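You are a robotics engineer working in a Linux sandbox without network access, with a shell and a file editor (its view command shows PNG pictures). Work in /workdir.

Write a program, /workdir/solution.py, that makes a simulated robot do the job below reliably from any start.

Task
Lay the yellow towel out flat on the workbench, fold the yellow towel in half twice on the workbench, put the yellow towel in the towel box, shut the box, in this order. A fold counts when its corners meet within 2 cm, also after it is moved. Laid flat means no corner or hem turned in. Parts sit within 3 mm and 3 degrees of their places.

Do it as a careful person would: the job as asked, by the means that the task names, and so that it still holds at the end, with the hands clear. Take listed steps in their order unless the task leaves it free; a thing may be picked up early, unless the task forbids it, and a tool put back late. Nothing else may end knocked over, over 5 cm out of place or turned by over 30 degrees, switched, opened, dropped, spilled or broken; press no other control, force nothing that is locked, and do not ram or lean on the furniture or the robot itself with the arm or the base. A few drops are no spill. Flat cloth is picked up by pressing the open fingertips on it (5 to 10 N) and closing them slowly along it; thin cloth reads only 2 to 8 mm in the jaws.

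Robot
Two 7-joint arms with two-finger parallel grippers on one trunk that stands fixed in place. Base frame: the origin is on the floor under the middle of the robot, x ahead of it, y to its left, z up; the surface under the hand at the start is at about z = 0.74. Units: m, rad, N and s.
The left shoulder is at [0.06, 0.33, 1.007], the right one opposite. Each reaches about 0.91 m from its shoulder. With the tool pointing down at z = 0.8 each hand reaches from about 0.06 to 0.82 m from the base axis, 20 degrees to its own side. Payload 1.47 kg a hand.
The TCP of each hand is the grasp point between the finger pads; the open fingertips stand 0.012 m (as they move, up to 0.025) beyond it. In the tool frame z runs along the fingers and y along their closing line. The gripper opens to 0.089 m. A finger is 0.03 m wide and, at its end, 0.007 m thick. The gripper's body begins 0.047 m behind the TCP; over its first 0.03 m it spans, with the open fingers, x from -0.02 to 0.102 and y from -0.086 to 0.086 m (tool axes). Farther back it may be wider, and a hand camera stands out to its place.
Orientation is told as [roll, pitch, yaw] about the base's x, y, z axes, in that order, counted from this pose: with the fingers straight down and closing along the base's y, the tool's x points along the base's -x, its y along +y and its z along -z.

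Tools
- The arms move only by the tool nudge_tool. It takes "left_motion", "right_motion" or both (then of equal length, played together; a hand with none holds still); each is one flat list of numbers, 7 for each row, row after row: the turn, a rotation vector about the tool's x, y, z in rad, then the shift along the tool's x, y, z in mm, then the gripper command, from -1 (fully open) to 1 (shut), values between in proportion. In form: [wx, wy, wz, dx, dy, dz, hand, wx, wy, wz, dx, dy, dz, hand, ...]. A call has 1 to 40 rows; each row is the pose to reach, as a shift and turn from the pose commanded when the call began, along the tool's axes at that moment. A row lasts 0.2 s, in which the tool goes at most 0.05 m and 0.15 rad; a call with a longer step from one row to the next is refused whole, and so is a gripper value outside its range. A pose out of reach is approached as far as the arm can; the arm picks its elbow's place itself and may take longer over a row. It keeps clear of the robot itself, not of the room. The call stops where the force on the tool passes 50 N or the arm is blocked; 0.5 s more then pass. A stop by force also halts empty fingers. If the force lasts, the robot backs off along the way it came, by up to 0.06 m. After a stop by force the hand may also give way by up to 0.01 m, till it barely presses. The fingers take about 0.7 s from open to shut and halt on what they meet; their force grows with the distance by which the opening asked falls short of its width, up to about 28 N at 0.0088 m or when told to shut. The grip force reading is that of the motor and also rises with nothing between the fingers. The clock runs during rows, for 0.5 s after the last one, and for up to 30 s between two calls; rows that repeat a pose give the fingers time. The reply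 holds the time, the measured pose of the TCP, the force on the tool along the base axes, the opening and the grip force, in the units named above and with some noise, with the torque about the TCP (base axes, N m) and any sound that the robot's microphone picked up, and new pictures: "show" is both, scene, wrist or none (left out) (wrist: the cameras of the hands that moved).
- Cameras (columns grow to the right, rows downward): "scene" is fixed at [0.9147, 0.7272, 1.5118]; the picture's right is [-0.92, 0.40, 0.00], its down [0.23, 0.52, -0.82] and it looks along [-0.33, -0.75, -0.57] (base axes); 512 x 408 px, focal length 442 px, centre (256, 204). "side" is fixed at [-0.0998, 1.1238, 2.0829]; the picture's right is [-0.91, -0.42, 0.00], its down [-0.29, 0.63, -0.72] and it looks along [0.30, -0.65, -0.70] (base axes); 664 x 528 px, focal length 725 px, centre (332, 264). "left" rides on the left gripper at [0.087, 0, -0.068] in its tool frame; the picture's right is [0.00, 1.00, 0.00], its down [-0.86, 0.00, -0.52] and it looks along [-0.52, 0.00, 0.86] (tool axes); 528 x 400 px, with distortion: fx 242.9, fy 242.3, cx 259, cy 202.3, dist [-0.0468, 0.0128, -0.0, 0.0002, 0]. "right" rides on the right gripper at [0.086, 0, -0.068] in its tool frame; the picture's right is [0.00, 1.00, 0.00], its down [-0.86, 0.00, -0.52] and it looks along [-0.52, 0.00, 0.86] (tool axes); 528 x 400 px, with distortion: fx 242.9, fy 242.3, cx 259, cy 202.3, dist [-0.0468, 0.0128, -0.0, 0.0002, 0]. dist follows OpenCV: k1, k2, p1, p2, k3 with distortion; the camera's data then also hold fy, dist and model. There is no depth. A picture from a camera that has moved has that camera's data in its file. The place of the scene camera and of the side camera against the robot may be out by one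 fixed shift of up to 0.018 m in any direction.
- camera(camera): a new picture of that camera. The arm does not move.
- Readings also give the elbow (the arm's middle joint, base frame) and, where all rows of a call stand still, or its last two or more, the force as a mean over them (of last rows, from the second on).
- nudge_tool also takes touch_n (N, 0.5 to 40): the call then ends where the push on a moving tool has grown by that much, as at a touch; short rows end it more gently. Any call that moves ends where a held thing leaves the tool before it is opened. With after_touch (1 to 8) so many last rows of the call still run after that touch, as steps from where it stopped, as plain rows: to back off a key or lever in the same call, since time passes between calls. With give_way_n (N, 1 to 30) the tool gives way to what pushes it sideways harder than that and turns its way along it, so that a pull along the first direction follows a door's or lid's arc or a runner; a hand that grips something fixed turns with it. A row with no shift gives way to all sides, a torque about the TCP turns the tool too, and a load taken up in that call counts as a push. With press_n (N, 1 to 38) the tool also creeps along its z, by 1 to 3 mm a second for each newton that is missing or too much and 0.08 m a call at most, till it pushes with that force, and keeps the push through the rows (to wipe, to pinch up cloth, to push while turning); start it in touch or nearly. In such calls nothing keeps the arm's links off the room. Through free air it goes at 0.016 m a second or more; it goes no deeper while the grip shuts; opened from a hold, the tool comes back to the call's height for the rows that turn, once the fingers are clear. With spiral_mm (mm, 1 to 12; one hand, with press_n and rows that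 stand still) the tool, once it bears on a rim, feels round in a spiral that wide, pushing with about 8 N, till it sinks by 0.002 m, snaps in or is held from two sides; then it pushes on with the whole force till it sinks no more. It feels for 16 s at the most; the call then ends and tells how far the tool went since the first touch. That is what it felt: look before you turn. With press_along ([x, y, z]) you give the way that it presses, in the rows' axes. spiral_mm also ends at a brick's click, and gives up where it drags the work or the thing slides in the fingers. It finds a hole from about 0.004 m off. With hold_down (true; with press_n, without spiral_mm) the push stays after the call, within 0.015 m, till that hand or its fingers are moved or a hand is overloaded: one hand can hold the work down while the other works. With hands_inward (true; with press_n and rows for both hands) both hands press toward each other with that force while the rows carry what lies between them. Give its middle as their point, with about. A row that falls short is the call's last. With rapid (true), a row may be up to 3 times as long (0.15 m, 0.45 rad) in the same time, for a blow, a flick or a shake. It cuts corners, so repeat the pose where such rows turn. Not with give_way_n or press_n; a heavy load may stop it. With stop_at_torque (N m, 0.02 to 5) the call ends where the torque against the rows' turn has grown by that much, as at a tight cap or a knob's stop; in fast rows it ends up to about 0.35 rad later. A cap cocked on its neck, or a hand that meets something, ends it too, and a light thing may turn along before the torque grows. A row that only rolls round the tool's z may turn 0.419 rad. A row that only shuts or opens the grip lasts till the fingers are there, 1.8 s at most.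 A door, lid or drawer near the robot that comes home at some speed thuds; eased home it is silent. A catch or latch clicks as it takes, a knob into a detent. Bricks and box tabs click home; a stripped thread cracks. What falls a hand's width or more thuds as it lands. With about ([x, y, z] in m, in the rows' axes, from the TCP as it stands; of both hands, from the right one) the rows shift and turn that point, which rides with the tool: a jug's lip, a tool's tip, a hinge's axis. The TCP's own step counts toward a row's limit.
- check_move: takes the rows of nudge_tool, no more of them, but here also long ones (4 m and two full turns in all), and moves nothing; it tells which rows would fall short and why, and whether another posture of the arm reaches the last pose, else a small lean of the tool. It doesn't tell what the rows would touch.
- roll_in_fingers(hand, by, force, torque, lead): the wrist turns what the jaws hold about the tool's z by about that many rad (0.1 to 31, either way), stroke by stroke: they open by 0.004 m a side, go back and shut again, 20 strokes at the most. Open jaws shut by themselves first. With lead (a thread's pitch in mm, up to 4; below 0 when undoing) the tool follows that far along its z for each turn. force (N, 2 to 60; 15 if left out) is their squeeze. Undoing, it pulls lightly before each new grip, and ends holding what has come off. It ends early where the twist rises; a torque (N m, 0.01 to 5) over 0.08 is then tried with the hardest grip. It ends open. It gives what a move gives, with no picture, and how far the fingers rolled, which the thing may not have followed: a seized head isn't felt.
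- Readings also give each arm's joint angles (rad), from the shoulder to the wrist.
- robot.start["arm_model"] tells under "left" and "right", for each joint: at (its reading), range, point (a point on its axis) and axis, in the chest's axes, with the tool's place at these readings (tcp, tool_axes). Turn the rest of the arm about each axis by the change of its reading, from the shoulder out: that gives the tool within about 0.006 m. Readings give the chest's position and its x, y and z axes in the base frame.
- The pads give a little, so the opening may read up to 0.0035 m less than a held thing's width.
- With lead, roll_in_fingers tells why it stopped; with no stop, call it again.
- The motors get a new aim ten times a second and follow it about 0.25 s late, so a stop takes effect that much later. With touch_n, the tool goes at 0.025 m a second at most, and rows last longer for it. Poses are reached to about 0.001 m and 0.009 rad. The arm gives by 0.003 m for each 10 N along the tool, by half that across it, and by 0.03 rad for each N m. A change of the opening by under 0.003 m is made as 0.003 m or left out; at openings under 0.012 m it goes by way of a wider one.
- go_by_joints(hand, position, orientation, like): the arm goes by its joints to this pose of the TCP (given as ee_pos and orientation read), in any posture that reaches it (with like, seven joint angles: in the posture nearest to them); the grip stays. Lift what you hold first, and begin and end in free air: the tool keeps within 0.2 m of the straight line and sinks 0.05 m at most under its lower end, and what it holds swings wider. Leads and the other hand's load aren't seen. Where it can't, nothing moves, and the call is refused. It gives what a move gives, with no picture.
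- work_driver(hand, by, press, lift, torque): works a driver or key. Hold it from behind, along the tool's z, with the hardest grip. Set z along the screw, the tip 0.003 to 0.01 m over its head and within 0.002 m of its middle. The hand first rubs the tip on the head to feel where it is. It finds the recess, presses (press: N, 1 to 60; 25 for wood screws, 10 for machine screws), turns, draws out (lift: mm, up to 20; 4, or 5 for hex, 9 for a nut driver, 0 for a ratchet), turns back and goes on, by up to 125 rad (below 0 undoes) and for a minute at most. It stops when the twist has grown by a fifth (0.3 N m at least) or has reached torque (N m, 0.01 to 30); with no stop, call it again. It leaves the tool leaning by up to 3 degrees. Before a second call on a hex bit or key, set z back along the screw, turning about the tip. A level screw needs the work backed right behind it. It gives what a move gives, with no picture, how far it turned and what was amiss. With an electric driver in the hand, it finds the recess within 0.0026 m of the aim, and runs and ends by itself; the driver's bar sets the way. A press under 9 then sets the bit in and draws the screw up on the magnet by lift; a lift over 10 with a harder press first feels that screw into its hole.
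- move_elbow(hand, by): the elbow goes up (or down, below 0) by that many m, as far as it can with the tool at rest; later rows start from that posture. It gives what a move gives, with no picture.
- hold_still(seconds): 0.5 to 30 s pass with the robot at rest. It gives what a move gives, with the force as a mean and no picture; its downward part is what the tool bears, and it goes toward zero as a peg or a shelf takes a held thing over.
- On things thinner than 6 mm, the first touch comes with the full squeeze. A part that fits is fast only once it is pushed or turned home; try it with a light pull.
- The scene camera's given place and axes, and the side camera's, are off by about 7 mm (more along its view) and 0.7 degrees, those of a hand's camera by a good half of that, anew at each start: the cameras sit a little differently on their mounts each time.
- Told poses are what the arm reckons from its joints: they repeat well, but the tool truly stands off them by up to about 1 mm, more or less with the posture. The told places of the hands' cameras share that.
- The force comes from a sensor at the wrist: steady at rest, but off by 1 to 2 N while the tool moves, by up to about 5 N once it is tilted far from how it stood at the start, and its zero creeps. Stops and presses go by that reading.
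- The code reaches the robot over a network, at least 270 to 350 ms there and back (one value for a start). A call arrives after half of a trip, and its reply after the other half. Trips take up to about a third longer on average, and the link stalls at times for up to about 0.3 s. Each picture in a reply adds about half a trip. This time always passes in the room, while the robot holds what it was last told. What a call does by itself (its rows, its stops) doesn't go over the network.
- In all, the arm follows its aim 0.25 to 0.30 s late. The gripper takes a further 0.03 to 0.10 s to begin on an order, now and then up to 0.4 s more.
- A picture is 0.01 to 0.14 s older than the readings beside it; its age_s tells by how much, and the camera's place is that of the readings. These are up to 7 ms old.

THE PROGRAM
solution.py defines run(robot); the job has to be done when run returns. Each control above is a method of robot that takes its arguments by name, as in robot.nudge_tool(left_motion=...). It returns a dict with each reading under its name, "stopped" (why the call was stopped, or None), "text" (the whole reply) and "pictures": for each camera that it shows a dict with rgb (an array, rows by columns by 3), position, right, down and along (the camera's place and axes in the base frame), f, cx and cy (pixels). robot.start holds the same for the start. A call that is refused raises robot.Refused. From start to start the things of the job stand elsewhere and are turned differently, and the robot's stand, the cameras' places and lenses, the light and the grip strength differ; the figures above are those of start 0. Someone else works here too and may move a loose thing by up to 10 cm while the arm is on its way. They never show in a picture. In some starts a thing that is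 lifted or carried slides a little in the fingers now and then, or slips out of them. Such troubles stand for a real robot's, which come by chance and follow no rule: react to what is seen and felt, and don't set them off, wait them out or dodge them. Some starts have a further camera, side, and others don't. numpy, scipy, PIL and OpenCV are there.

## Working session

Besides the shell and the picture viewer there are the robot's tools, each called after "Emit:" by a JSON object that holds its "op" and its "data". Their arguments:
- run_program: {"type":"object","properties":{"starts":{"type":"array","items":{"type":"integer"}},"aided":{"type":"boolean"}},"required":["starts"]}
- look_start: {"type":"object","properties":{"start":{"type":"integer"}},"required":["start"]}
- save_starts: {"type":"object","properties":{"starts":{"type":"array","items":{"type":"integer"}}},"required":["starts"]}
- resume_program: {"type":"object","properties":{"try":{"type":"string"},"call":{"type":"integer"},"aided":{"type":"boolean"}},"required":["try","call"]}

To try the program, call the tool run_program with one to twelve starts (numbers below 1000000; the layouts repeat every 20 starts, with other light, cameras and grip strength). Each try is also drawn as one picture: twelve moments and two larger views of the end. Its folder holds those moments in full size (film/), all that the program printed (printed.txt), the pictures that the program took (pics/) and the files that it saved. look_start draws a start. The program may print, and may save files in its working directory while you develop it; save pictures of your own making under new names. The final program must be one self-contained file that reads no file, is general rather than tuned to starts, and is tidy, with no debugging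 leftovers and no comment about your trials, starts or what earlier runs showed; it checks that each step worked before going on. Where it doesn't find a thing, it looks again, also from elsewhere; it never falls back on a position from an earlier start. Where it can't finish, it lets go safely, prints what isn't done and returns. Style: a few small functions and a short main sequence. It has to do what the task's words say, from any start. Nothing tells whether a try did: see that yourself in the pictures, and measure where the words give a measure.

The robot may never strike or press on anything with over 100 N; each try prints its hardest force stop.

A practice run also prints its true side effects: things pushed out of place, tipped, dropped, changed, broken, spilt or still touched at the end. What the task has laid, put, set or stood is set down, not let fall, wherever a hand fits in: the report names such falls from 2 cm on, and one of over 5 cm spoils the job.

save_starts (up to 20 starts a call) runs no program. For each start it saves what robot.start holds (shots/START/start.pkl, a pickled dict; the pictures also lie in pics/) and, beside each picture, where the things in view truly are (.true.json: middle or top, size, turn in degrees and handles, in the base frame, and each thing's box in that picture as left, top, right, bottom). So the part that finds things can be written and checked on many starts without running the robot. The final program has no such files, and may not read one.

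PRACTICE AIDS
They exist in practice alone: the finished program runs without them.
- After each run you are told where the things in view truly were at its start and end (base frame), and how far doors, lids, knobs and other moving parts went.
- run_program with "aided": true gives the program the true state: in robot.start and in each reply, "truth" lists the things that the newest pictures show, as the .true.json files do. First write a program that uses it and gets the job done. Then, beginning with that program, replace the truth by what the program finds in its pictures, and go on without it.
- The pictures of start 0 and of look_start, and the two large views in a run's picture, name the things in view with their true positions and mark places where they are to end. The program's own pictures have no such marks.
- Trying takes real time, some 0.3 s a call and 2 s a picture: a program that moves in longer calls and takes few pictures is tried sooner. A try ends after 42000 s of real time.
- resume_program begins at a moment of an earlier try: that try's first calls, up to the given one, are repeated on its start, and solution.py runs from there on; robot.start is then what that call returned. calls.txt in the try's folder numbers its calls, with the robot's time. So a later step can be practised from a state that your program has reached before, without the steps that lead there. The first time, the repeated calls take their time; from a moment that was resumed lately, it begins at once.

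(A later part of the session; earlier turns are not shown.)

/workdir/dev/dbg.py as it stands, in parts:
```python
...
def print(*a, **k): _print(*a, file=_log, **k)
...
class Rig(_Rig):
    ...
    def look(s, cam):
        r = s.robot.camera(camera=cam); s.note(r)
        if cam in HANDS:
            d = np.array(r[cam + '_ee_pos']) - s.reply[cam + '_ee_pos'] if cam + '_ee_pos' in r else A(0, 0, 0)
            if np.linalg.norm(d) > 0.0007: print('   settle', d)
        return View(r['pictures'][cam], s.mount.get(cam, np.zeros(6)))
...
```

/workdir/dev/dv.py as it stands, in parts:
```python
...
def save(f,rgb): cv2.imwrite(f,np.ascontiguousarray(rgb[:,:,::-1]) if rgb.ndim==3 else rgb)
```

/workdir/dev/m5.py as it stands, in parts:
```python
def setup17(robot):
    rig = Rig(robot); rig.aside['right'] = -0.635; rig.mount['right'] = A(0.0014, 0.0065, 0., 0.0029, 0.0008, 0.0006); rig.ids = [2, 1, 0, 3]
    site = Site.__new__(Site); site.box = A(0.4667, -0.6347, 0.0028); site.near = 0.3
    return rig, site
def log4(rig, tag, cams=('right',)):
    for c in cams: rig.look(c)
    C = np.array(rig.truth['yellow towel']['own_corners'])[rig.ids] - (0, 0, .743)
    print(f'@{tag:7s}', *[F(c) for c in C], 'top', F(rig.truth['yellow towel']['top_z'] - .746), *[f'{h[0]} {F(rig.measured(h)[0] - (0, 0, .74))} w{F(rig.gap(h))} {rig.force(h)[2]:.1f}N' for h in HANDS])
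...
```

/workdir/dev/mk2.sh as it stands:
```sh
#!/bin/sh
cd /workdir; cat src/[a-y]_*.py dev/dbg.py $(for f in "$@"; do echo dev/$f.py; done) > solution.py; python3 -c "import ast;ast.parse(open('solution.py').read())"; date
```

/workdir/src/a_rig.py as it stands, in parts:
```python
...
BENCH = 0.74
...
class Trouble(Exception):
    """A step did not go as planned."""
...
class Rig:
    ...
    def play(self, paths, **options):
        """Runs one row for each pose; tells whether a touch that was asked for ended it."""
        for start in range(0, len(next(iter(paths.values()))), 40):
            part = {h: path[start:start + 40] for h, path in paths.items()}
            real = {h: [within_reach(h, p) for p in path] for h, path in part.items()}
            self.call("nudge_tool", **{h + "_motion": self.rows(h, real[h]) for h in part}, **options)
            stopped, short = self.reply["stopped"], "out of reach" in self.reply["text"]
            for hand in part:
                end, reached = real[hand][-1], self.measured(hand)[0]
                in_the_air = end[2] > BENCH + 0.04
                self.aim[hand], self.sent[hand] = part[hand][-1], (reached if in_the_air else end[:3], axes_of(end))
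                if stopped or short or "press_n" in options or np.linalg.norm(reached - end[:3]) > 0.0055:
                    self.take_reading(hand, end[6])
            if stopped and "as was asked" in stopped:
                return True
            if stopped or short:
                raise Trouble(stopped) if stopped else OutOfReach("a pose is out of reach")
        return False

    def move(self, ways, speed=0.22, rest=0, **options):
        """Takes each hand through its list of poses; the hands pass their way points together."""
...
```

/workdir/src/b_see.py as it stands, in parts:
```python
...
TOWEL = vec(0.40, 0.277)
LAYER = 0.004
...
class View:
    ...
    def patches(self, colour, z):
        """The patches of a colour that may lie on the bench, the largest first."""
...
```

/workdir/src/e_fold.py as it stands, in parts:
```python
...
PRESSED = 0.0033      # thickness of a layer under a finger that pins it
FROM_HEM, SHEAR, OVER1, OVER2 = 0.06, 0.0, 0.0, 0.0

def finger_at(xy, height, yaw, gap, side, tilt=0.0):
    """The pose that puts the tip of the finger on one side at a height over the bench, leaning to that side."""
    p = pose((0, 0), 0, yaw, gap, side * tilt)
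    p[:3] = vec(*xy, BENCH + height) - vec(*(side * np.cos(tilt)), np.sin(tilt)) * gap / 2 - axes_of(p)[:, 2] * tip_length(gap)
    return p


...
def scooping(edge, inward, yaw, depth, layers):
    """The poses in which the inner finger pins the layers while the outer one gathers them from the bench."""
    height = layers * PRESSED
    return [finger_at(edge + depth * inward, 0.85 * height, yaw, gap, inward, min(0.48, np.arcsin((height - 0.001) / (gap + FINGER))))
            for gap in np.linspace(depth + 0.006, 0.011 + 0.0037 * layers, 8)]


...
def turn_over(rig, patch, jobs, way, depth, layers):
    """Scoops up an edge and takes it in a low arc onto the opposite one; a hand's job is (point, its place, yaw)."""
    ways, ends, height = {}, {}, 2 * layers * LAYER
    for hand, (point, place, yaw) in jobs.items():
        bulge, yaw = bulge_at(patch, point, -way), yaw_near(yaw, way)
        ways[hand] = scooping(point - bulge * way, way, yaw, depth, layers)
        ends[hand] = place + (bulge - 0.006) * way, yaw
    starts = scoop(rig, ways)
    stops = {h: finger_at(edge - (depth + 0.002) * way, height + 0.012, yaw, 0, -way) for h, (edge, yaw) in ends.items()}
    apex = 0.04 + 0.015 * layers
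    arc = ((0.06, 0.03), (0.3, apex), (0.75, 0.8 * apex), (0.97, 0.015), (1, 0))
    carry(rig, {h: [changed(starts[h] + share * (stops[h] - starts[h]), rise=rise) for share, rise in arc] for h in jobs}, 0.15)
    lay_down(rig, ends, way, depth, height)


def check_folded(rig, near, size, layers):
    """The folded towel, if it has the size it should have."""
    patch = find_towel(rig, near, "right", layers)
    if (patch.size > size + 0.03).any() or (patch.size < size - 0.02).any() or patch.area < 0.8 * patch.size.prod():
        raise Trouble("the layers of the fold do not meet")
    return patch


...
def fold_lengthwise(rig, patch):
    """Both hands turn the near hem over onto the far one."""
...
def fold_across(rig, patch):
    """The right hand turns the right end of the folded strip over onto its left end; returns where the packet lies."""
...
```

```bash
cd /workdir && ls runs | tail -20 && for r in 041 042 043 044; do echo == $r; grep -h '^@' runs/${r}_*/log.txt | cut -c1-220; done; python3 dev/cyc.py 040
```

```text
036_start1
037_start1
038_start1
039_start1
040_start0
040_start1
040_start11
040_start12
040_start15
040_start17
040_start18
040_start3
040_start4
040_start5
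040_start6
040_start7
041_start17
042_start1
043_start1
044_start17
== 041
@flat shear [-6,13] z [11,10,0,4] yaw -0.1 open 1.0 top 8
@hover   [309,-65,11] [309,-447,10] [583,-459,0] [581,-58,4] top 8 l [316,-79,53] w40 -0.1N r [317,-430,50] w40 0.5N
@down    [309,-63,8] [310,-447,11] [583,-459,0] [581,-58,4] top 8 l [316,-80,26] w40 2.2N r [318,-430,27] w40 3.6N
@shut    [329,-65,16] [330,-442,23] [583,-459,0] [581,-58,4] top 20 l [327,-80,28] w6 4.6N r [329,-430,28] w7 5.0N
@over    [540,-67,32] [544,-448,39] [584,-458,0] [581,-58,4] top 36 l [539,-82,44] w5 -0.1N r [545,-437,44] w5 0.5N
@  jaws end [5,5]
@fold1  A2 [-18,-1,5] B2-B1 [-11,5,10] zA1 3 top 14 t=263
@  size [411,152] fill 0.925
@end     [556,-60,8] [565,-455,10] [576,-460,0] [574,-59,3] top 14 l [379,621,277] w89 -0.1N r [565,-252,309] w89 0.3N
== 042
@fold2  A2 [-2,0,6] B2 [2,-4,14] B1 [0,-15,23] MAX 15 zA1 0 top 37 t=233
@  size [205,152] fill 0.909
@ A1 [573,49,743] 3.9N @down   A2 [-2,0,6] B2 [2,-4,16] B1 [-2,-16,26] MAX 16 zA1 0 top 37 t=238
@ A1 [571,50,743] 3.3N @p5     A2 [-3,0,6] B2 [4,-6,24] B1 [1,-18,29] MAX 18 zA1 0 top 37 t=241
@ A1 [573,51,743] 2.9N @p9     A2 [-6,-7,29] B2 [0,-17,39] B1 [-2,-26,39] MAX 26 zA1 0 top 37 t=244
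@ A1 [574,52,743] 4.0N @p11    A2 [-7,-12,32] B2 [0,-23,39] B1 [-3,-32,40] MAX 32 zA1 0 top 37 t=245
@ A1 [569,54,743] 7.7N @p15    A2 [-9,-16,30] B2 [-1,-28,35] B1 [-5,-38,37] MAX 38 zA1 0 top 38 t=248
@ A1 [568,48,743] 9.9N @shut   A2 [-8,-11,24] B2 [0,-18,31] B1 [2,-35,32] MAX 35 zA1 0 top 38 t=251
@ jaws 7
== 043
@fold2  A2 [-2,0,6] B2 [2,-4,14] B1 [0,-15,23] MAX 15 zA1 0 top 37 t=233
@  size [205,152] fill 0.909
@ A1 [573,49,743] 3.9N @down   A2 [-2,0,6] B2 [2,-4,16] B1 [-2,-16,26] MAX 16 zA1 0 top 37 t=238
@ A1 [567,50,743] 4.4N @p5     A2 [-4,0,10] B2 [6,-10,35] B1 [3,-21,37] MAX 22 zA1 0 top 37 t=241
@ A1 [572,52,743] 2.8N @p9     A2 [-6,-11,33] B2 [2,-21,41] B1 [-1,-31,43] MAX 31 zA1 0 top 40 t=244
@ A1 [572,54,743] 3.4N @p11    A2 [-8,-17,35] B2 [1,-29,40] B1 [-3,-38,43] MAX 38 zA1 0 top 40 t=246
@ A1 [571,52,743] 6.7N @p15    A2 [-12,-14,28] B2 [-4,-25,34] B1 [-9,-35,38] MAX 36 zA1 0 top 39 t=248
@ A1 [574,52,743] 9.5N @shut   A2 [-18,-15,27] B2 [-7,-32,36] B1 [-23,-60,41] MAX 64 zA1 0 top 38 t=251
@ jaws 8
== 044
@ 15 l w=13.3 f=2.2 r w=13.3 f=2.7
@ 11 l w=10.9 f=2.3 r w=10.5 f=4.6
@ 8 l w=7.7 f=5.6 r w=7.7 f=7.8
@ 4 l w=4.6 f=3.6 r w=6.3 f=10.0
@ 0 l w=4.6 f=2.9 r w=4.6 f=27.9
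@shut    [329,-60,14] [332,-442,24] [583,-459,0] [581,-58,4] top 21 l [327,-79,28] w5 2.7N r [331,-430,30] w5 8.2N
@open    [321,-60,9] [310,-447,12] [583,-459,0] [581,-58,4] top 9 l [315,-80,26] w40 2.4N r [319,-430,27] w40 3.0N
@ 15 l w=12.3 f=0.5 r w=12.9 f=0.8
@ 11 l w=10.1 f=0.7 r w=10.1 f=1.4
@ 8 l w=5.6 f=14.2 r w=6.3 f=5.2
@ 4 l w=5.9 f=9.8 r w=5.9 f=8.2
@ 0 l w=4.9 f=27.3 r w=4.9 f=27.9
@shut    [313,-75,13] [329,-432,36] [581,-458,0] [581,-60,4] top 33 l [333,-133,27] w5 2.9N r [333,-376,27] w5 3.5N
@open    [311,-70,10] [309,-447,12] [581,-458,0] [581,-60,4] top 9 l [321,-133,26] w40 2.4N r [322,-376,27] w40 2.7N
 0 60,-8,0,7 n5?sr sh-10,1 j7,4>5,4 F1 -2,-6|-3,0 j13>12 F2 -1,-5|-9,1|-7,-13 15 j14>13 BOX 0,8|-11,12|-9,-4 16 p8 p5 p12 
 0 60,-8,0,2 n3 sh-6,6 j6,5>6,4 F1 -3,-10|-23,-11 j7>6 F2 1,-14|-29,2|-7,-43 50 j14>12 BOX 9,1|-30,22|-7,-3 44 
 0 45,-8,5,7 n6?srr sh-20,-2 j7,6>5,4 F1 0,-9|2,-1 j10>9 F2 0,-9|-2,0|-4,-11 12 j16>14 BOX 0,-7|-1,4|-6,0 11 
 1 45,0,0,2 n18?sr sh-7,2 j5,6>5,6 F1 2,-3|-2,0 j13>12 F2 2,-2|0,-3|0,-16 16 j15>13 BOX 3,6|-3,-1|-9,-7 18 p10 p9 p13 
 3 60,8,5,2 n4 sh10,10 j4,4>4,4 F1 4,0|5,9 j13>13 F2 4,0|-4,-1|-2,-14 15 j15>12 BOX 1,10|-9,27|-8,19 28 p11 p11 p13 
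 3 45,0,0,2 n5 sh-10,-3 j3,6>3,6 F1 -18,-5|4,7 j13>12 F2 -18,-6|3,-12|1,-16 22 j15>14 BOX -25,20|-4,25|-4,24 32 p8 p7 p11 
 3 60,-8,0,2 n7 sh7,15 j6,9>3,9 F1 -19,-8|-11,-5 j7>5 F2 -19,-8|-13,0|-5,-42 43 j15>13 BOX -18,-7|-20,7|-6,-39 48 p5 p4 p7 
 4 60,8,5,2 n8 sh6,14 j6,5>3,5 F1 -15,12|15,14 j12>7 F2 -15,10|-8,11|-21,-2 21 j16>14 !?stopped in row 3 (right hand): the h 
 4 60,0,5,7 n4 sh2,3 j8,6>7,6 F1 -2,2|8,10 j8>7 F2 -1,3|-1,7|0,-9 16 j15>14 BOX -1,19|-4,26|-4,16 26 p50 !?stopped in row 3 (right hand): the h 
 5 45,8,5,7 n8 sh5,14 j7,6>6,3 F1 2,-4|-3,15 j11>10 F2 2,-3|-9,-1|1,-8 12 j15>13 BOX 12,0|1,21|9,24 26 
 5 60,-8,0,7 n13 sh-5,5 j6,8>4,8 F1 -1,-7|-1,-4 j11>10 F2 0,-6|-3,2|1,-16 18 j16>14 BOX 0,7|-4,15|0,-6 21 p11 p6 p12 
 6 60,0,5,2 n4 sh3,8 j6,8>6,3 F1 2,-3|1,0 j9>8 F2 3,-4|-7,9|-2,-8 18 j14>13 !?stopped in row 4 (right hand): the h 
 6 60,0,5,2 n14 sh-20,-8 j4,6>4,6 F1 -22,12|4,10 j8>7 F2 -20,10|5,7|-1,2 25 j17>12 BOX -28,1|1,21|-2,21 35 p10 p11 p10 
 7 60,-8,0,2 ?the fingers missed the knob
 7 45,-8,5,7 n4 sh-4,18 j5,4>4,4 F1 -14,4|11,5 j8>8 F2 -15,4|-9,8|-20,3 20 j15>13 BOX -15,11|-11,13|-25,8 26 p7 p4 p9 
 7 45,8,5,7 n5 sh0,6 j4,8>4,6 F1 3,-3|-1,4 j9>8 F2 3,-2|1,9|-11,-19 30 j15>13 BOX 9,1|5,11|-1,4 12 p10 p48 p12 
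 7 45,0,5,7 n16 sh-13,-4 j6,8>4,8 F1 -2,0|6,5 j10>9 F2 -2,-1|3,8|-4,0 11 j13>11 BOX 8,80|18,85|9,78 87 p8 p5 p9 
11 45,8,5,7 ?the fingers missed the knob
11 45,8,0,2 n12s sh2,11 j6,5>6,4 F1 -4,7|4,11 j11>10 F2 -4,7|-9,10|-9,1 13 DRAW F2 -4,8|-8,11|-8,2 14 j15>13 BOX -6,12|-7,14|-9,10 16 p12 p8 p13 
11 45,8,5,7 n15 sh-12,-5 j6,5>6,5 F1 1,10|8,8 j7>7 F2 0,10|-11,13|-35,-1 37 DRAW F2 0,9|-11,12|-30,0 31 j15>13 BOX 0,10|-12,11|-34,4 35 p8 p6 p10 
12 60,8,5,2 n10s sh-3,11 j7,6>4,6 F1 -4,3|9,15 j11>10 F2 -5,2|-2,3|-9,-9 14 j15>12 BOX 0,14|3,13|-2,4 14 p12 p10 p14 
12 60,0,0,2 n4 sh3,10 j4,6>4,4 F1 3,-15|-26,-7 j8>8 F2 3,-15|-26,15|1,-9 42 j17>11 BOX 13,-15|-24,13|5,-1 46 p3 p3 p7 
15 45,-8,0,2 n5 sh-10,-4 j7,5>4,5 F1 0,-11|-1,-3 j11>10 F2 1,-10|-3,-8|-4,-22 22 j15>13 BOX -8,6|-14,9|-12,-8 17 p8 p4 p11 
15 45,0,5,7 n5 sh-6,-1 j5,7>5,6 F1 6,1|0,2 j8>7 F2 6,0|3,13|1,-6 19 j15>13 BOX 5,1|-5,15|-3,-3 18 p7 p8 p11 
17 60,-8,5,2 n5 sh-6,13 j5,6>4,5 F1 -16,-7|-8,-2 j7>6 F2 -16,-7|-22,9|-7,-11 25 j18>12 BOX -7,-2|-12,13|6,3 21 p8 p4 p10 
17 60,-8,5,2 n16 sh6,14 j3,6>3,5 F1 -17,-11|-13,1 j8>7 F2 -17,-11|-24,5|-6,-9 25 j17>12 BOX -17,-3|-25,13|-4,3 28 
18 60,-8,0,2 ?the fingers missed the knob
18 60,0,0,2 n5 sh-12,-4 j5,6>5,6 F1 0,2|2,8 j7>7 F2 0,3|0,2|-4,-7 11 j14>13 BOX -5,11|-3,5|-8,2 12 p12 p8 p13 
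18 45,-8,5,7 n13?sr sh-5,-4 j7,6>5,6 F1 7,-7|1,-3 j12>8 F2 7,-5|2,1|2,-19 20 j14>14 BOX 2,-3|-8,2|-7,-19 21 p10 p7 p12 
```

```bash
cd /workdir && grep -h '^@flat\|^@fold1' runs/040_*/log.txt | cut -c1-130 | awk '/@flat/{a=$5; next} {print a, $3, $5}'
```

```text
[3,5,0,0] [-2,-6,13] [-3,0,8]
[0,9,7,0] [-3,-10,11] [-23,-11,5]
[6,2,9,0] [0,-9,5] [2,-1,6]
[6,7,1,0] [2,-3,7] [-2,0,6]
[4,9,0,4] [-4,7,7] [4,11,5]
[13,0,3,0] [1,10,4] [8,8,7]
[9,11,0,0] [-4,3,9] [9,15,7]
[4,6,0,0] [3,-15,6] [-26,-7,9]
[13,3,2,0] [0,-11,6] [-1,-3,6]
[5,5,6,0] [6,1,11] [0,2,6]
[11,10,0,4] [-16,-7,4] [-8,-2,7]
[5,12,0,0] [-17,-11,9] [-13,1,6]
[4,2,0,0] [0,2,7] [2,8,11]
[5,2,0,0] [7,-7,4] [1,-3,6]
[9,3,3,0] [4,0,8] [5,9,10]
[5,2,0,0] [-18,-5,11] [4,7,5]
[1,0,0,5] [-19,-8,4] [-11,-5,14]
[11,1,0,19] [-15,12,-3] [15,14,7]
[0,2,6,1] [-2,2,13] [8,10,5]
[10,12,0,5] [2,-4,6] [-3,15,7]
[0,4,4,0] [-1,-7,14] [-1,-4,4]
[10,9,0,10] [2,-3,5] [1,0,8]
[0,4,0,0] [-22,12,9] [4,10,8]
[6,7,4,0] [-14,4,8] [11,5,2]
[4,9,0,0] [3,-3,8] [-1,4,12]
[14,0,8,0] [-2,0,9] [6,5,4]
```

```bash
cd /workdir
python3 - <<'E'
import re
s=open('/workdir/src/e_fold.py').read()
s=s.replace("FROM_HEM, SHEAR, OVER1, OVER2 = 0.06, 0.0, 0.0, 0.0","FROM_HEM, SHEAR, OVER1, OVER2 = 0.045, 0.003, 0.005, 0.005\nEXTRA = {1: 0.010, 2: 0.006, 4: 0.0}")
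s=s.replace("ways[hand] = scooping(point - bulge * way, way, yaw, depth, layers)","ways[hand] = scooping(point - bulge * way, way, yaw, depth + EXTRA[layers], layers)")
open('/workdir/src/e_fold.py','w').write(s)
E
cat > dev/m8.py <<'E'
def run(robot):
    rig, site = setup17(robot)
    p = next(iter(rig.look('right').patches('towel', BENCH + LAYER)))
    p = fold_lengthwise(rig, p); log4(rig, 'end', ())
    c = fold_across(rig, p); check_folded(rig, c, TOWEL / 2, 4)
E
dev/mk2.sh m5 m8
```

```text
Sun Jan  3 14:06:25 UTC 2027
```

Emit:
{"op": "resume_program", "data": {"try": "040_start17", "call": 83, "aided": true}}

```text
start 17: the program crashed; ended at 285 s after 32 calls; force stops 0; side effects: none; picture: runs/045_start17/film.png
truly, at the start (base frame, m): yellow towel middle [0.717, 0.131, 0.762], its own corners [[0.72, 0.07, 0.76], [0.839, 0.151, 0.796], [0.663, 0.25, 0.776], [0.591, 0.086, 0.747]], 33% lying open; workbench top [0.647, -0.295, 0.74], turned -90.0 degrees; towel box top [0.467, -0.635, 0.745], turned -90.0 degrees; towel box lid middle [0.422, 0.105, 0.757], turned -2.0 degrees; drip tray middle [0.716, 0.128, 0.754], turned -113.0 degrees
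truly, at the end (base frame, m): yellow towel middle [0.505, -0.15, 0.753], its own corners [[0.565, -0.056, 0.763], [0.569, -0.047, 0.753], [0.561, -0.065, 0.749], [0.571, -0.065, 0.743]], 25% lying open; workbench top [0.647, -0.295, 0.74], turned -90.0 degrees; towel box top [0.467, -0.635, 0.745], turned -90.0 degrees; towel box lid middle [0.422, 0.105, 0.757], turned -2.0 degrees; drip tray middle [0.716, 0.128, 0.754], turned -113.0 degrees
Traceback (most recent call last):
  File "solution.py", line 1215, in run
    c = fold_across(rig, p); check_folded(rig, c, TOWEL / 2, 4)
  File "solution.py", line 1139, in g
    before(*a, **k); return f(*a, **k)
                            ~^^^^^^^^^
  File "solution.py", line 882, in fold_across
    turn_over(rig, patch, {"right": (right + from_hem, left + from_hem + OVER2 * across, -np.pi)}, across, 0.046, 2)
    ~~~~~~~~~^^^^^^^^^^^^^^^^^^^^^^^^^^^^^^^^^^^^^^^^^^^^^^^^^^^^^^^^^^^^^^^^^^^^^^^^^^^^^^^^^^^^^^^^^^^^^^^^^^^^^^^
  File "solution.py", line 839, in turn_over
    lay_down(rig, ends, way, depth, height)
    ~~~~~~~~^^^^^^^^^^^^^^^^^^^^^^^^^^^^^^^
  File "solution.py", line 1139, in g
    before(*a, **k); return f(*a, **k)
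                            ~^^^^^^^^^
  File "solution.py", line 1139, in g
    before(*a, **k); return f(*a, **k)
                            ~^^^^^^^^^
  File "solution.py", line 823, in lay_down
    rig.move({h: [at(h, -0.008, depth + 0.005, wide)] for h in ends}, speed=0.08)
    ~~~~~~~~^^^^^^^^^^^^^^^^^^^^^^^^^^^^^^^^^^^^^^^^^^^^^^^^^^^^^^^^^^^^^^^^^^^^^
  File "solution.py", line 176, in move
    return self.play({h: path[1:] + path[-1:] * rest for h, path in paths.items()}, **options)
           ~~~~~~~~~^^^^^^^^^^^^^^^^^^^^^^^^^^^^^^^^^^^^^^^^^^^^^^^^^^^^^^^^^^^^^^^^^^^^^^^^^^
  File "solution.py", line 1105, in play
    try: return _Rig.play(s, paths, **kw)
                ~~~~~~~~~^^^^^^^^^^^^^^^^
  File "solution.py", line 164, in play
    raise Trouble(stopped) if stopped else OutOfReach("a pose is out of reach")
<run_path>.Trouble: stopped in row 4 (right hand): the held thing left the tool; the commanded pose is now the measured one
```

```bash
cd /workdir && grep -h '^@\|bulge\|quad\|!!' runs/045_*/log.txt | cut -c1-220
```

```text
@flat shear [-6,13] z [11,10,0,4] yaw -0.1 open 1.0 top 8
    quad [[0.3,-0.058],[0.303,-0.451],[0.588,-0.46],[0.583,-0.061]]
    bulge -3
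    bulge -2
@hover   [309,-65,11] [309,-447,10] [583,-459,0] [581,-58,4] top 8 l [322,-79,51] w50 0.0N r [323,-429,49] w49 0.2N
@down    [309,-63,8] [310,-447,12] [583,-459,0] [581,-58,4] top 9 l [321,-80,25] w50 1.5N r [323,-430,25] w50 3.3N
@shut    [339,-65,17] [340,-442,21] [579,-461,0] [579,-60,4] top 18 l [337,-81,29] w6 3.8N r [339,-430,28] w4 3.2N
@over    [544,-64,33] [549,-445,37] [580,-461,0] [580,-60,4] top 36 l [544,-79,44] w5 0.2N r [549,-433,44] w4 0.3N
@  jaws end [5,4]
@fold1  A2 [-9,0,6] B2-B1 [3,11,6] zA1 2 top 12 t=263
@  size [409,144] fill 0.910
@end     [563,-62,8] [582,-451,6] [579,-462,0] [572,-62,2] top 12 l [379,622,278] w89 0.0N r [565,-252,309] w89 0.6N
    quad [[0.43,-0.057],[0.444,-0.452],[0.587,-0.457],[0.574,-0.062]]
    bulge -4
@hover   [563,-62,8] [582,-451,6] [579,-462,0] [572,-62,2] top 12 l [379,621,277] w89 -0.1N r [526,-434,49] w58 0.6N
@down    [563,-62,8] [582,-451,6] [579,-461,0] [572,-62,2] top 13 l [379,620,277] w89 -0.2N r [525,-433,26] w58 3.7N
@shut    [564,-64,8] [574,-438,13] [563,-441,6] [573,-64,2] top 25 l [379,621,277] w89 -0.1N r [526,-416,31] w9 6.9N
@over    [564,-62,7] [564,-141,42] [551,-147,37] [573,-63,2] top 50 l [379,621,277] w89 -0.2N r [516,-117,52] w8 2.9N
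@  jaws end [8]
   !! 284.9 stopped in row 4 (right hand): the held thing left the tool; the commanded pose is now the measured one
```

```bash
cd /workdir && cat dev/jaw.py; ls runs/045_start17/pics/*.png | tail -30; cat runs/045_start17/calls.txt | tail -40 | cut -c1-150
```

```text
from PIL import Image
import glob,sys
d=sorted(glob.glob('/workdir/runs/*'))[-1]; n=int(sys.argv[1]); cols=int(sys.argv[2]); box=eval(sys.argv[3]) if len(sys.argv)>3 else (130,180,390,350)
fs=sorted(glob.glob(d+'/pics/*.png'))[-n:]; w=1500//cols; h=w*(box[3]-box[1])//(box[2]-box[0])
W=Image.new('RGB',(w*cols,h*((n+cols-1)//cols)))
for i,f in enumerate(fs): W.paste(Image.open(f).crop(box).resize((w,h),Image.LANCZOS),(w*(i%cols),h*(i//cols)))
W.save('/workdir/v/m.png')
runs/045_start17/pics/111_right.png
runs/045_start17/pics/112_right.png
runs/045_start17/pics/114_right.png
runs/045_start17/pics/116_left.png
runs/045_start17/pics/117_right.png
runs/045_start17/pics/120_left.png
runs/045_start17/pics/121_right.png
runs/045_start17/pics/123_left.png
runs/045_start17/pics/124_right.png
runs/045_start17/pics/131_right.png
runs/045_start17/pics/133_right.png
runs/045_start17/pics/135_left.png
runs/045_start17/pics/136_right.png
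runs/045_start17/pics/139_left.png
runs/045_start17/pics/140_right.png
runs/045_start17/pics/142_left.png
runs/045_start17/pics/143_right.png
76 203.3 s nudge_tool
77 203.7 s camera
78 205.9 s nudge_tool
79 209.9 s go_by_joints
80 215.7 s nudge_tool
81 218.9 s nudge_tool
82 224.9 s nudge_tool
83 225.3 s camera
84 225.9 s camera
85 231.9 s nudge_tool
86 232.2 s camera
87 234.6 s nudge_tool
88 235.0 s camera
89 235.6 s camera
90 243.5 s nudge_tool
91 243.9 s camera
92 244.5 s camera
93 247.8 s nudge_tool
94 248.4 s camera
95 249.0 s camera
96 250.5 s nudge_tool
97 253.1 s nudge_tool
98 254.7 s nudge_tool
99 258.2 s nudge_tool
100 262.9 s nudge_tool
101 263.3 s camera
102 266.3 s nudge_tool
103 266.7 s camera
104 269.1 s nudge_tool
105 269.5 s camera
106 270.1 s camera
107 273.7 s nudge_tool
108 274.0 s camera
109 274.6 s camera
110 278.6 s nudge_tool
111 278.9 s camera
112 279.5 s camera
113 281.1 s nudge_tool
114 283.2 s nudge_tool
115 284.9 s nudge_tool
```

```bash
cd /workdir && python3 - <<'E'
from PIL import Image
d='runs/045_start17/pics/'
fs=['116_left','120_left','123_left','117_right','121_right','124_right','136_right','140_right','143_right']
box=(130,170,390,350); w=500; h=w*180//260
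W=Image.new('RGB',(w*3,h*3))
for i,f in enumerate(fs): W.paste(Image.open(d+f+'.png').crop(box).resize((w,h),Image.LANCZOS),(w*(i%3),h*(i//3)))
W.save('v/m.png')
E
```

```text
(no output)
```

View /workdir/v/m.png

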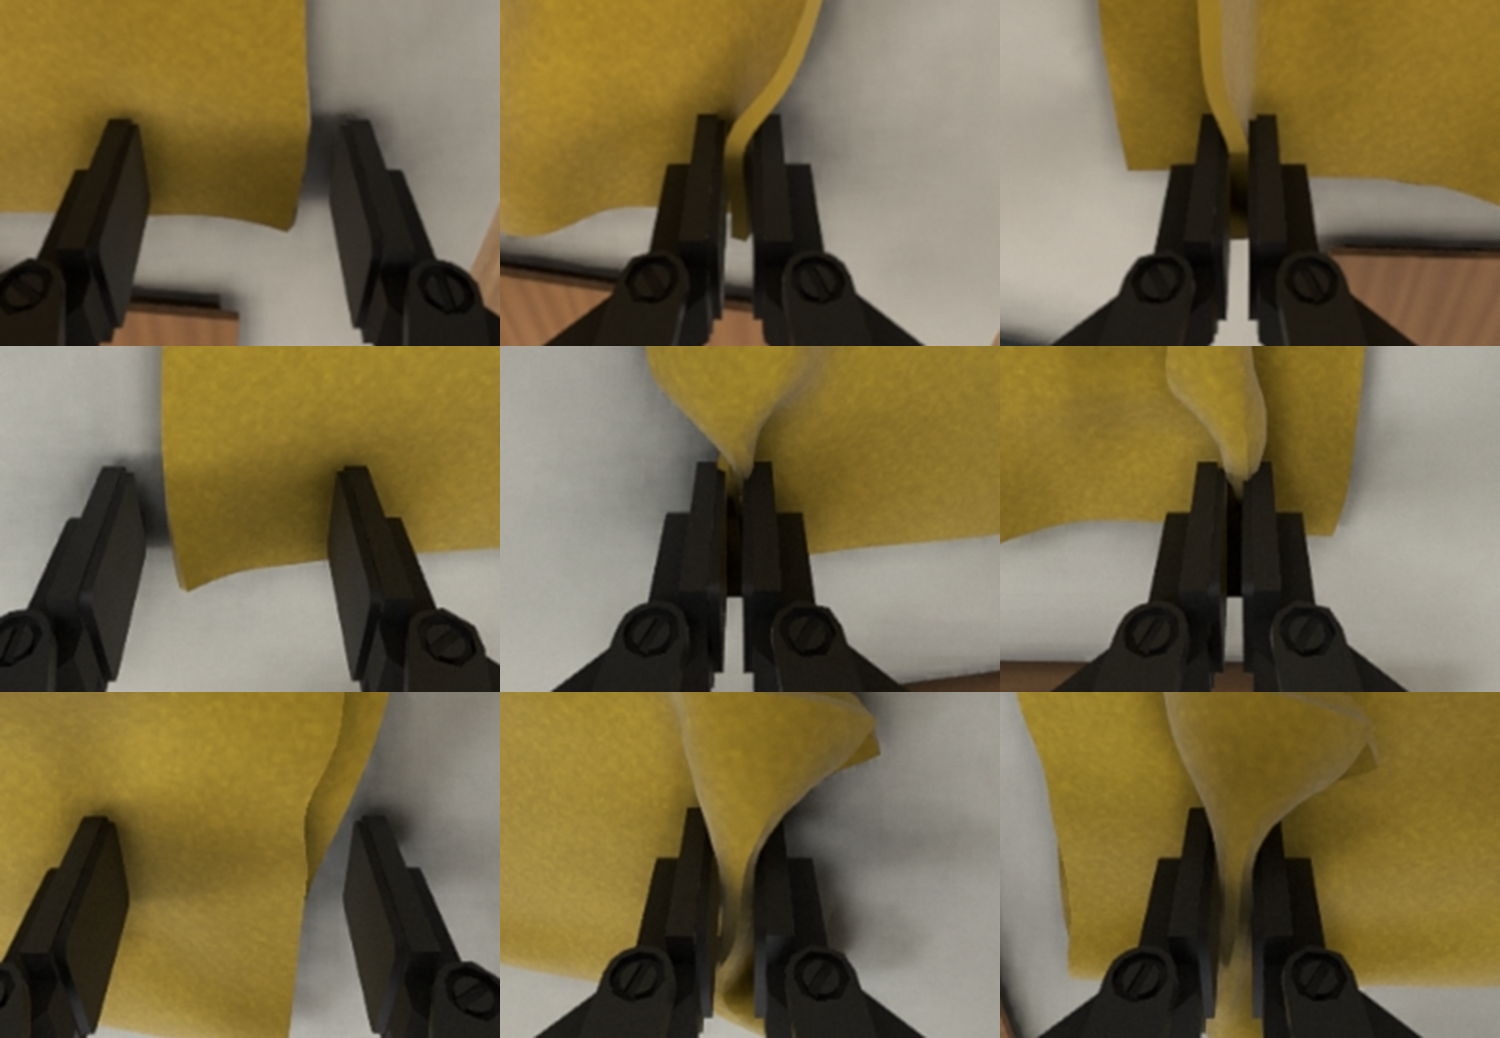

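```bash
cd /workdir && python3 - <<'E'
s=open('/workdir/src/e_fold.py').read()
s=s.replace("EXTRA = {1: 0.010, 2: 0.006, 4: 0.0}","EXTRA = {1: 0.006, 2: 0.004, 4: 0.0}\nSINK = 0.002")
s=s.replace("finger_at(edge + depth * inward, 0.85 * height,","finger_at(edge + depth * inward, 0.85 * height - SINK,")
open('/workdir/src/e_fold.py','w').write(s)
s=open('/workdir/src/a_rig.py').read()
s=s.replace("""            if stopped or short:
                raise Trouble(stopped)""","""            if stopped and "left the tool" in stopped and all(path[0][6] > 0.03 for path in part.values()):
                return self.move({h: path[-1:] for h, path in paths.items()}, 0.08, **options)
            if stopped or short:
                raise Trouble(stopped)""")
open('/workdir/src/a_rig.py','w').write(s)
E
dev/mk2.sh m5 m8
```

```text
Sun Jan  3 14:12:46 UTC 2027
```

Emit:
{"op": "resume_program", "data": {"try": "040_start17", "call": 83, "aided": true}}

```text
start 17: the program ran to its end; ended at 293 s after 35 calls; force stops 0; side effects: none; picture: runs/046_start17/film.png
truly, at the start (base frame, m): yellow towel middle [0.717, 0.131, 0.762], its own corners [[0.72, 0.07, 0.76], [0.839, 0.151, 0.796], [0.663, 0.25, 0.776], [0.591, 0.086, 0.747]], 33% lying open; workbench top [0.647, -0.295, 0.74], turned -90.0 degrees; towel box top [0.467, -0.635, 0.745], turned -90.0 degrees; towel box lid middle [0.422, 0.105, 0.757], turned -2.0 degrees; drip tray middle [0.716, 0.128, 0.754], turned -113.0 degrees
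truly, at the end (base frame, m): yellow towel middle [0.506, -0.162, 0.753], its own corners [[0.567, -0.074, 0.766], [0.554, -0.054, 0.757], [0.565, -0.071, 0.749], [0.573, -0.067, 0.744]], 28% lying open; workbench top [0.647, -0.295, 0.74], turned -90.0 degrees; towel box top [0.467, -0.635, 0.745], turned -90.0 degrees; towel box lid middle [0.422, 0.105, 0.757], turned -2.0 degrees; drip tray middle [0.716, 0.128, 0.754], turned -113.0 degrees
```

```bash
cd /workdir && grep -h '^@\|bulge\|quad\|!!' runs/046_*/log.txt | cut -c1-220; cat > dev/j9.py <<'E'
from PIL import Image
import glob,sys
d=sorted(glob.glob('/workdir/runs/*'))[-1]; fs=sorted(glob.glob(d+'/pics/*.png'),key=lambda f:int(f.split('/')[-1].split('_')[0]))
idx=[int(a) for a in sys.argv[1].split(',')]; box=(130,170,390,350); w=500; h=w*180//260
W=Image.new('RGB',(w*3,h*((len(idx)+2)//3)))
for i,k in enumerate(idx): W.paste(Image.open(fs[k]).crop(box).resize((w,h),Image.LANCZOS),(w*(i%3),h*(i//3)))
W.save('/workdir/v/m.png')
E
ls runs/046_start17/pics/*.png | tail -18
```

```text
@flat shear [-6,13] z [11,10,0,4] yaw -0.1 open 1.0 top 8
    quad [[0.3,-0.058],[0.303,-0.451],[0.588,-0.46],[0.583,-0.061]]
    bulge -3
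    bulge -2
@hover   [309,-65,11] [309,-447,10] [583,-459,0] [581,-58,4] top 8 l [320,-79,49] w46 0.0N r [320,-429,47] w45 0.4N
@down    [309,-63,8] [310,-447,11] [583,-459,0] [581,-58,4] top 8 l [319,-79,25] w46 3.9N r [321,-431,25] w46 4.4N
@shut    [335,-65,15] [337,-441,26] [581,-460,0] [580,-59,4] top 23 l [333,-80,28] w7 4.6N r [337,-431,28] w5 6.0N
@over    [544,-63,32] [549,-443,43] [583,-460,0] [581,-60,4] top 40 l [544,-79,45] w3 0.0N r [550,-434,45] w5 0.6N
@  jaws end [3,5]
@fold1  A2 [-10,-1,6] B2-B1 [-6,1,8] zA1 2 top 13 t=264
@  size [411,147] fill 0.913
@end     [562,-63,8] [569,-460,8] [575,-461,0] [572,-62,2] top 13 l [378,620,278] w89 -0.1N r [565,-252,309] w89 0.3N
    quad [[0.431,-0.056],[0.44,-0.451],[0.581,-0.464],[0.575,-0.061]]
    bulge -5
@hover   [562,-63,8] [569,-460,8] [575,-461,0] [572,-62,2] top 13 l [379,621,278] w89 0.0N r [521,-441,47] w56 0.4N
@down    [562,-63,8] [568,-459,9] [575,-461,0] [572,-62,2] top 13 l [379,621,278] w89 0.0N r [521,-440,25] w56 5.7N
@shut    [564,-68,8] [565,-434,10] [572,-433,6] [573,-66,2] top 27 l [379,621,278] w89 0.0N r [522,-424,29] w8 7.7N
@over    [564,-67,8] [560,-127,36] [567,-127,29] [573,-66,2] top 63 l [379,621,278] w89 0.0N r [516,-116,51] w8 1.0N
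@  jaws end [8]
@fold2  A2 [-8,-4,5] B2 [-19,13,13] B1 [-6,-7,22] MAX 24 zA1 1 top 41 t=292
@  size [207,153] fill 0.891
runs/046_start17/pics/111_right.png
runs/046_start17/pics/112_right.png
runs/046_start17/pics/114_right.png
runs/046_start17/pics/116_left.png
runs/046_start17/pics/117_right.png
runs/046_start17/pics/120_left.png
runs/046_start17/pics/121_right.png
runs/046_start17/pics/123_left.png
runs/046_start17/pics/124_right.png
runs/046_start17/pics/131_right.png
runs/046_start17/pics/133_right.png
runs/046_start17/pics/135_left.png
runs/046_start17/pics/136_right.png
runs/046_start17/pics/139_left.png
runs/046_start17/pics/140_right.png
runs/046_start17/pics/142_left.png
runs/046_start17/pics/143_right.png
runs/046_start17/pics/150_right.png
```

```bash
cd /workdir && python3 dev/j9.py -14,-12,-10,-13,-11,-9,-6,-4,-2; ls runs/046_start17/pics/*.png | wc -l
```

```text
18
```

View /workdir/v/m.png

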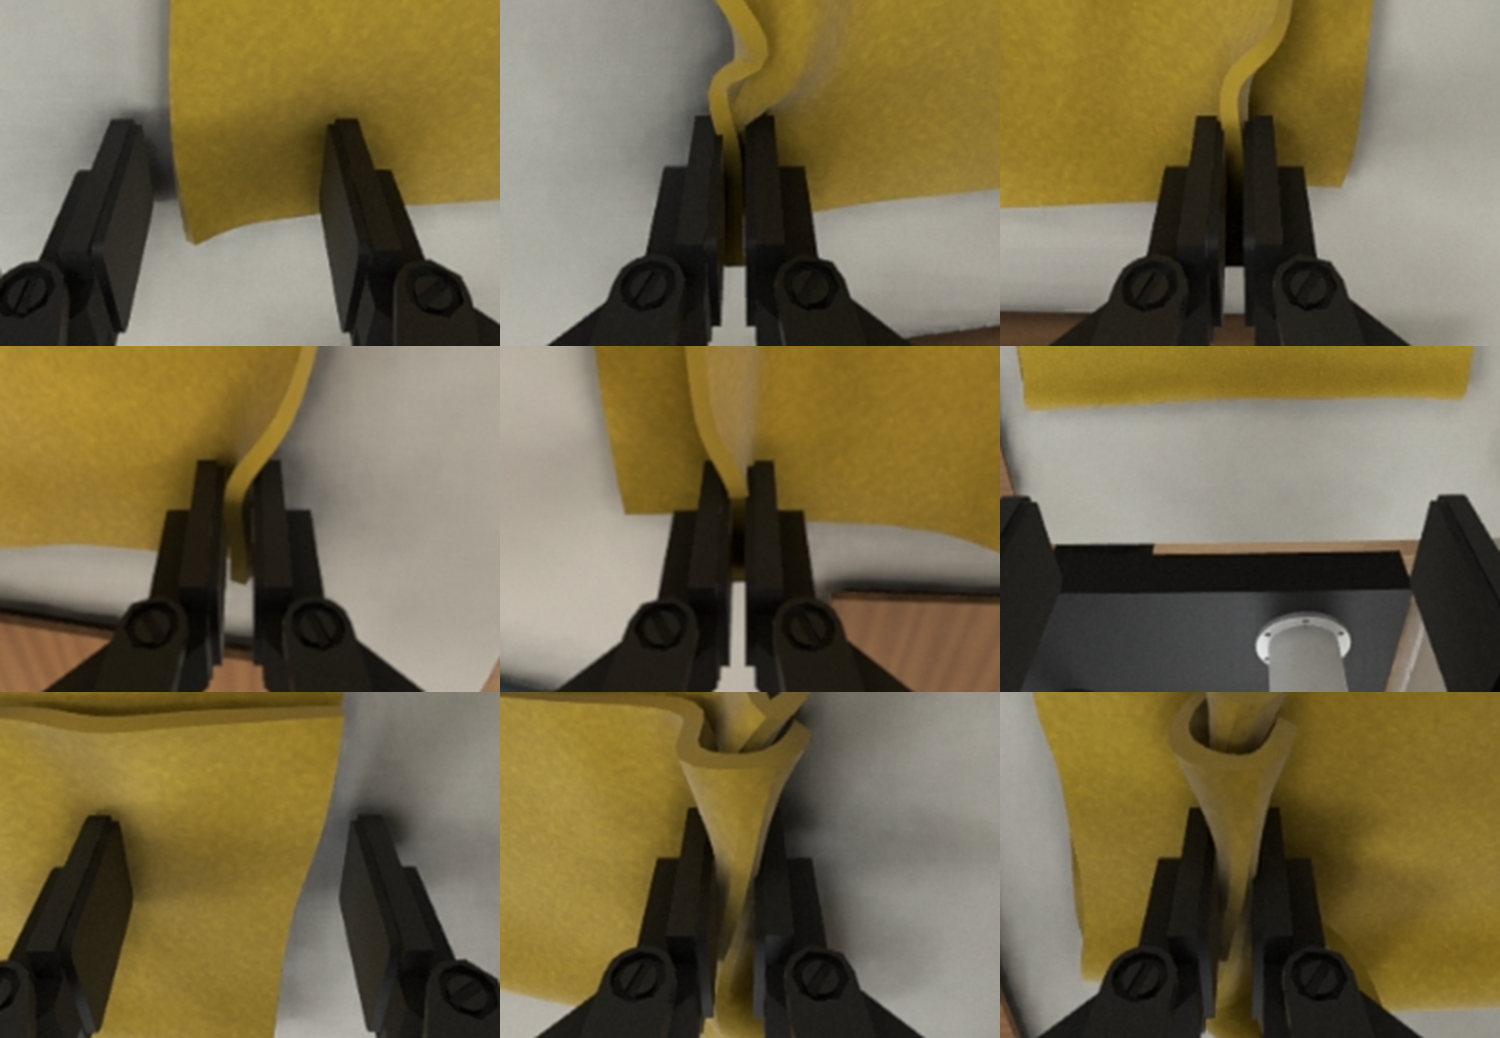

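```bash
cd /workdir && cat > dev/wid.py <<'E'
import glob,re,sys,json,numpy as np
R=[]
for f in sorted(glob.glob(f'/workdir/runs/{sys.argv[1]}_*/log.txt')):
    L=open(f).read().split('\n')
    for i,l in enumerate(L):
        m=re.match(r'@fold1 +A2 (\S+) B2-B1 (\S+)',l)
        if not m: continue
        q=next((json.loads(x.split()[1]) for x in L[i:i+8] if x.startswith('    quad')),None)
        q0=next((json.loads(x.split()[1]) for x in L[i::-1] if x.startswith('    quad')),None)
        if q is None: continue
        q=np.array(q)*1000; q0=np.array(q0)*1000
        for d,w,w0 in ((json.loads(m[1])[0],np.linalg.norm(q[0]-q[3]),np.linalg.norm(q0[0]-q0[3])),(json.loads(m[2])[0],np.linalg.norm(q[1]-q[2]),np.linalg.norm(q0[1]-q0[2]))): R.append((d,round(w),round(w0)))
print(sorted(R))
E
python3 dev/wid.py 040; grep -h 'corner in box\|felt' runs/040_*/log.txt | sed 's/@  //; s/ -\?[0-9.]* N//' | awk '/corner/{printf "\n%s %s", $4,$6; next}{printf " %s", $NF}'
```

```text
[(-26, 153, 284), (-23, 150, 284), (-22, 147, 284), (-19, 148, 283), (-18, 151, 285), (-17, 147, 286), (-16, 148, 283), (-15, 147, 282), (-14, 141, 283), (-13, 142, 287), (-11, 139, 280), (-8, 141, 285), (-4, 136, 280), (-4, 136, 282), (-3, 139, 280), (-3, 139, 287), (-3, 141, 279), (-2, 136, 284), (-2, 137, 283), (-2, 140, 287), (-2, 141, 276), (-1, 138, 281), (-1, 138, 284), (-1, 141, 286), (-1, 142, 277), (0, 134, 283), (0, 136, 282), (0, 136, 284), (0, 140, 282), (1, 135, 283), (1, 136, 286), (1, 145, 282), (2, 138, 279), (2, 138, 279), (2, 141, 284), (2, 143, 273), (2, 144, 285), (3, 139, 282), (3, 143, 283), (4, 139, 282), (4, 140, 276), (4, 140, 285), (4, 144, 281), (5, 147, 286), (6, 141, 284), (6, 142, 279), (7, 149, 286), (8, 146, 284), (8, 147, 280), (9, 146, 284), (11, 152, 281), (15, 149, 288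)]

[97,67] [[14,4],[6,4],[2,15],[18,13]] 8 5 12
[94,66] [[8,5],[2,2],[9,8],[15,14]] 10 9 13
[94,67] [[15,4],[3,10],[1,11],[5,13]] 12 8 13
[92,69] [[13,4],[3,4],[2,16],[9,38]] 8 6 10
[103,67] [[16,9],[2,10],[3,7],[12,12]] 12 10 14
[100,66] [[15,15],[30,2],[2,39],[16,10]] 3 3 7
[101,65] [[10,4],[4,12],[1,18],[18,16]] 8 4 11
[104,68] [[18,9],[17,4],[3,14],[21,12]] 7 8 11
[98,65] [[14,9],[16,16],[1,21],[12,3]] 8 4 10
[96,69] [[15,1],[4,6],[10,4],[13,9]] 12 8 13
[100,71] [[3,6],[6,4],[1,14],[22,13]] 10 7 12
[109,70] [[28,6],[18,5],[1,15],[9,14]] 11 11 13
[103,64] [[26,6],[6,31],[1,10],[2,10]] 8 7 11
[98,65] [[9,4],[16,22],[2,24],[48,10]] 5 4 7
[119,73] [[29,11],[10,11],[3,14],[13,14]] 50
[99,66] [[16,4],[9,4],[1,8],[22,4]] 11 6 12
[107,67] [[22,5],[21,33],[1,4],[1,7]] 10 11 10
[93,66] [[14,3],[3,18],[1,14],[6,28]] 7 4 9
[110,66] [[13,13],[12,4],[2,8],[9,14]] 10 48 12
[92,68] [[87,22],[7,14],[2,4],[9,13]] 8 5 9
```

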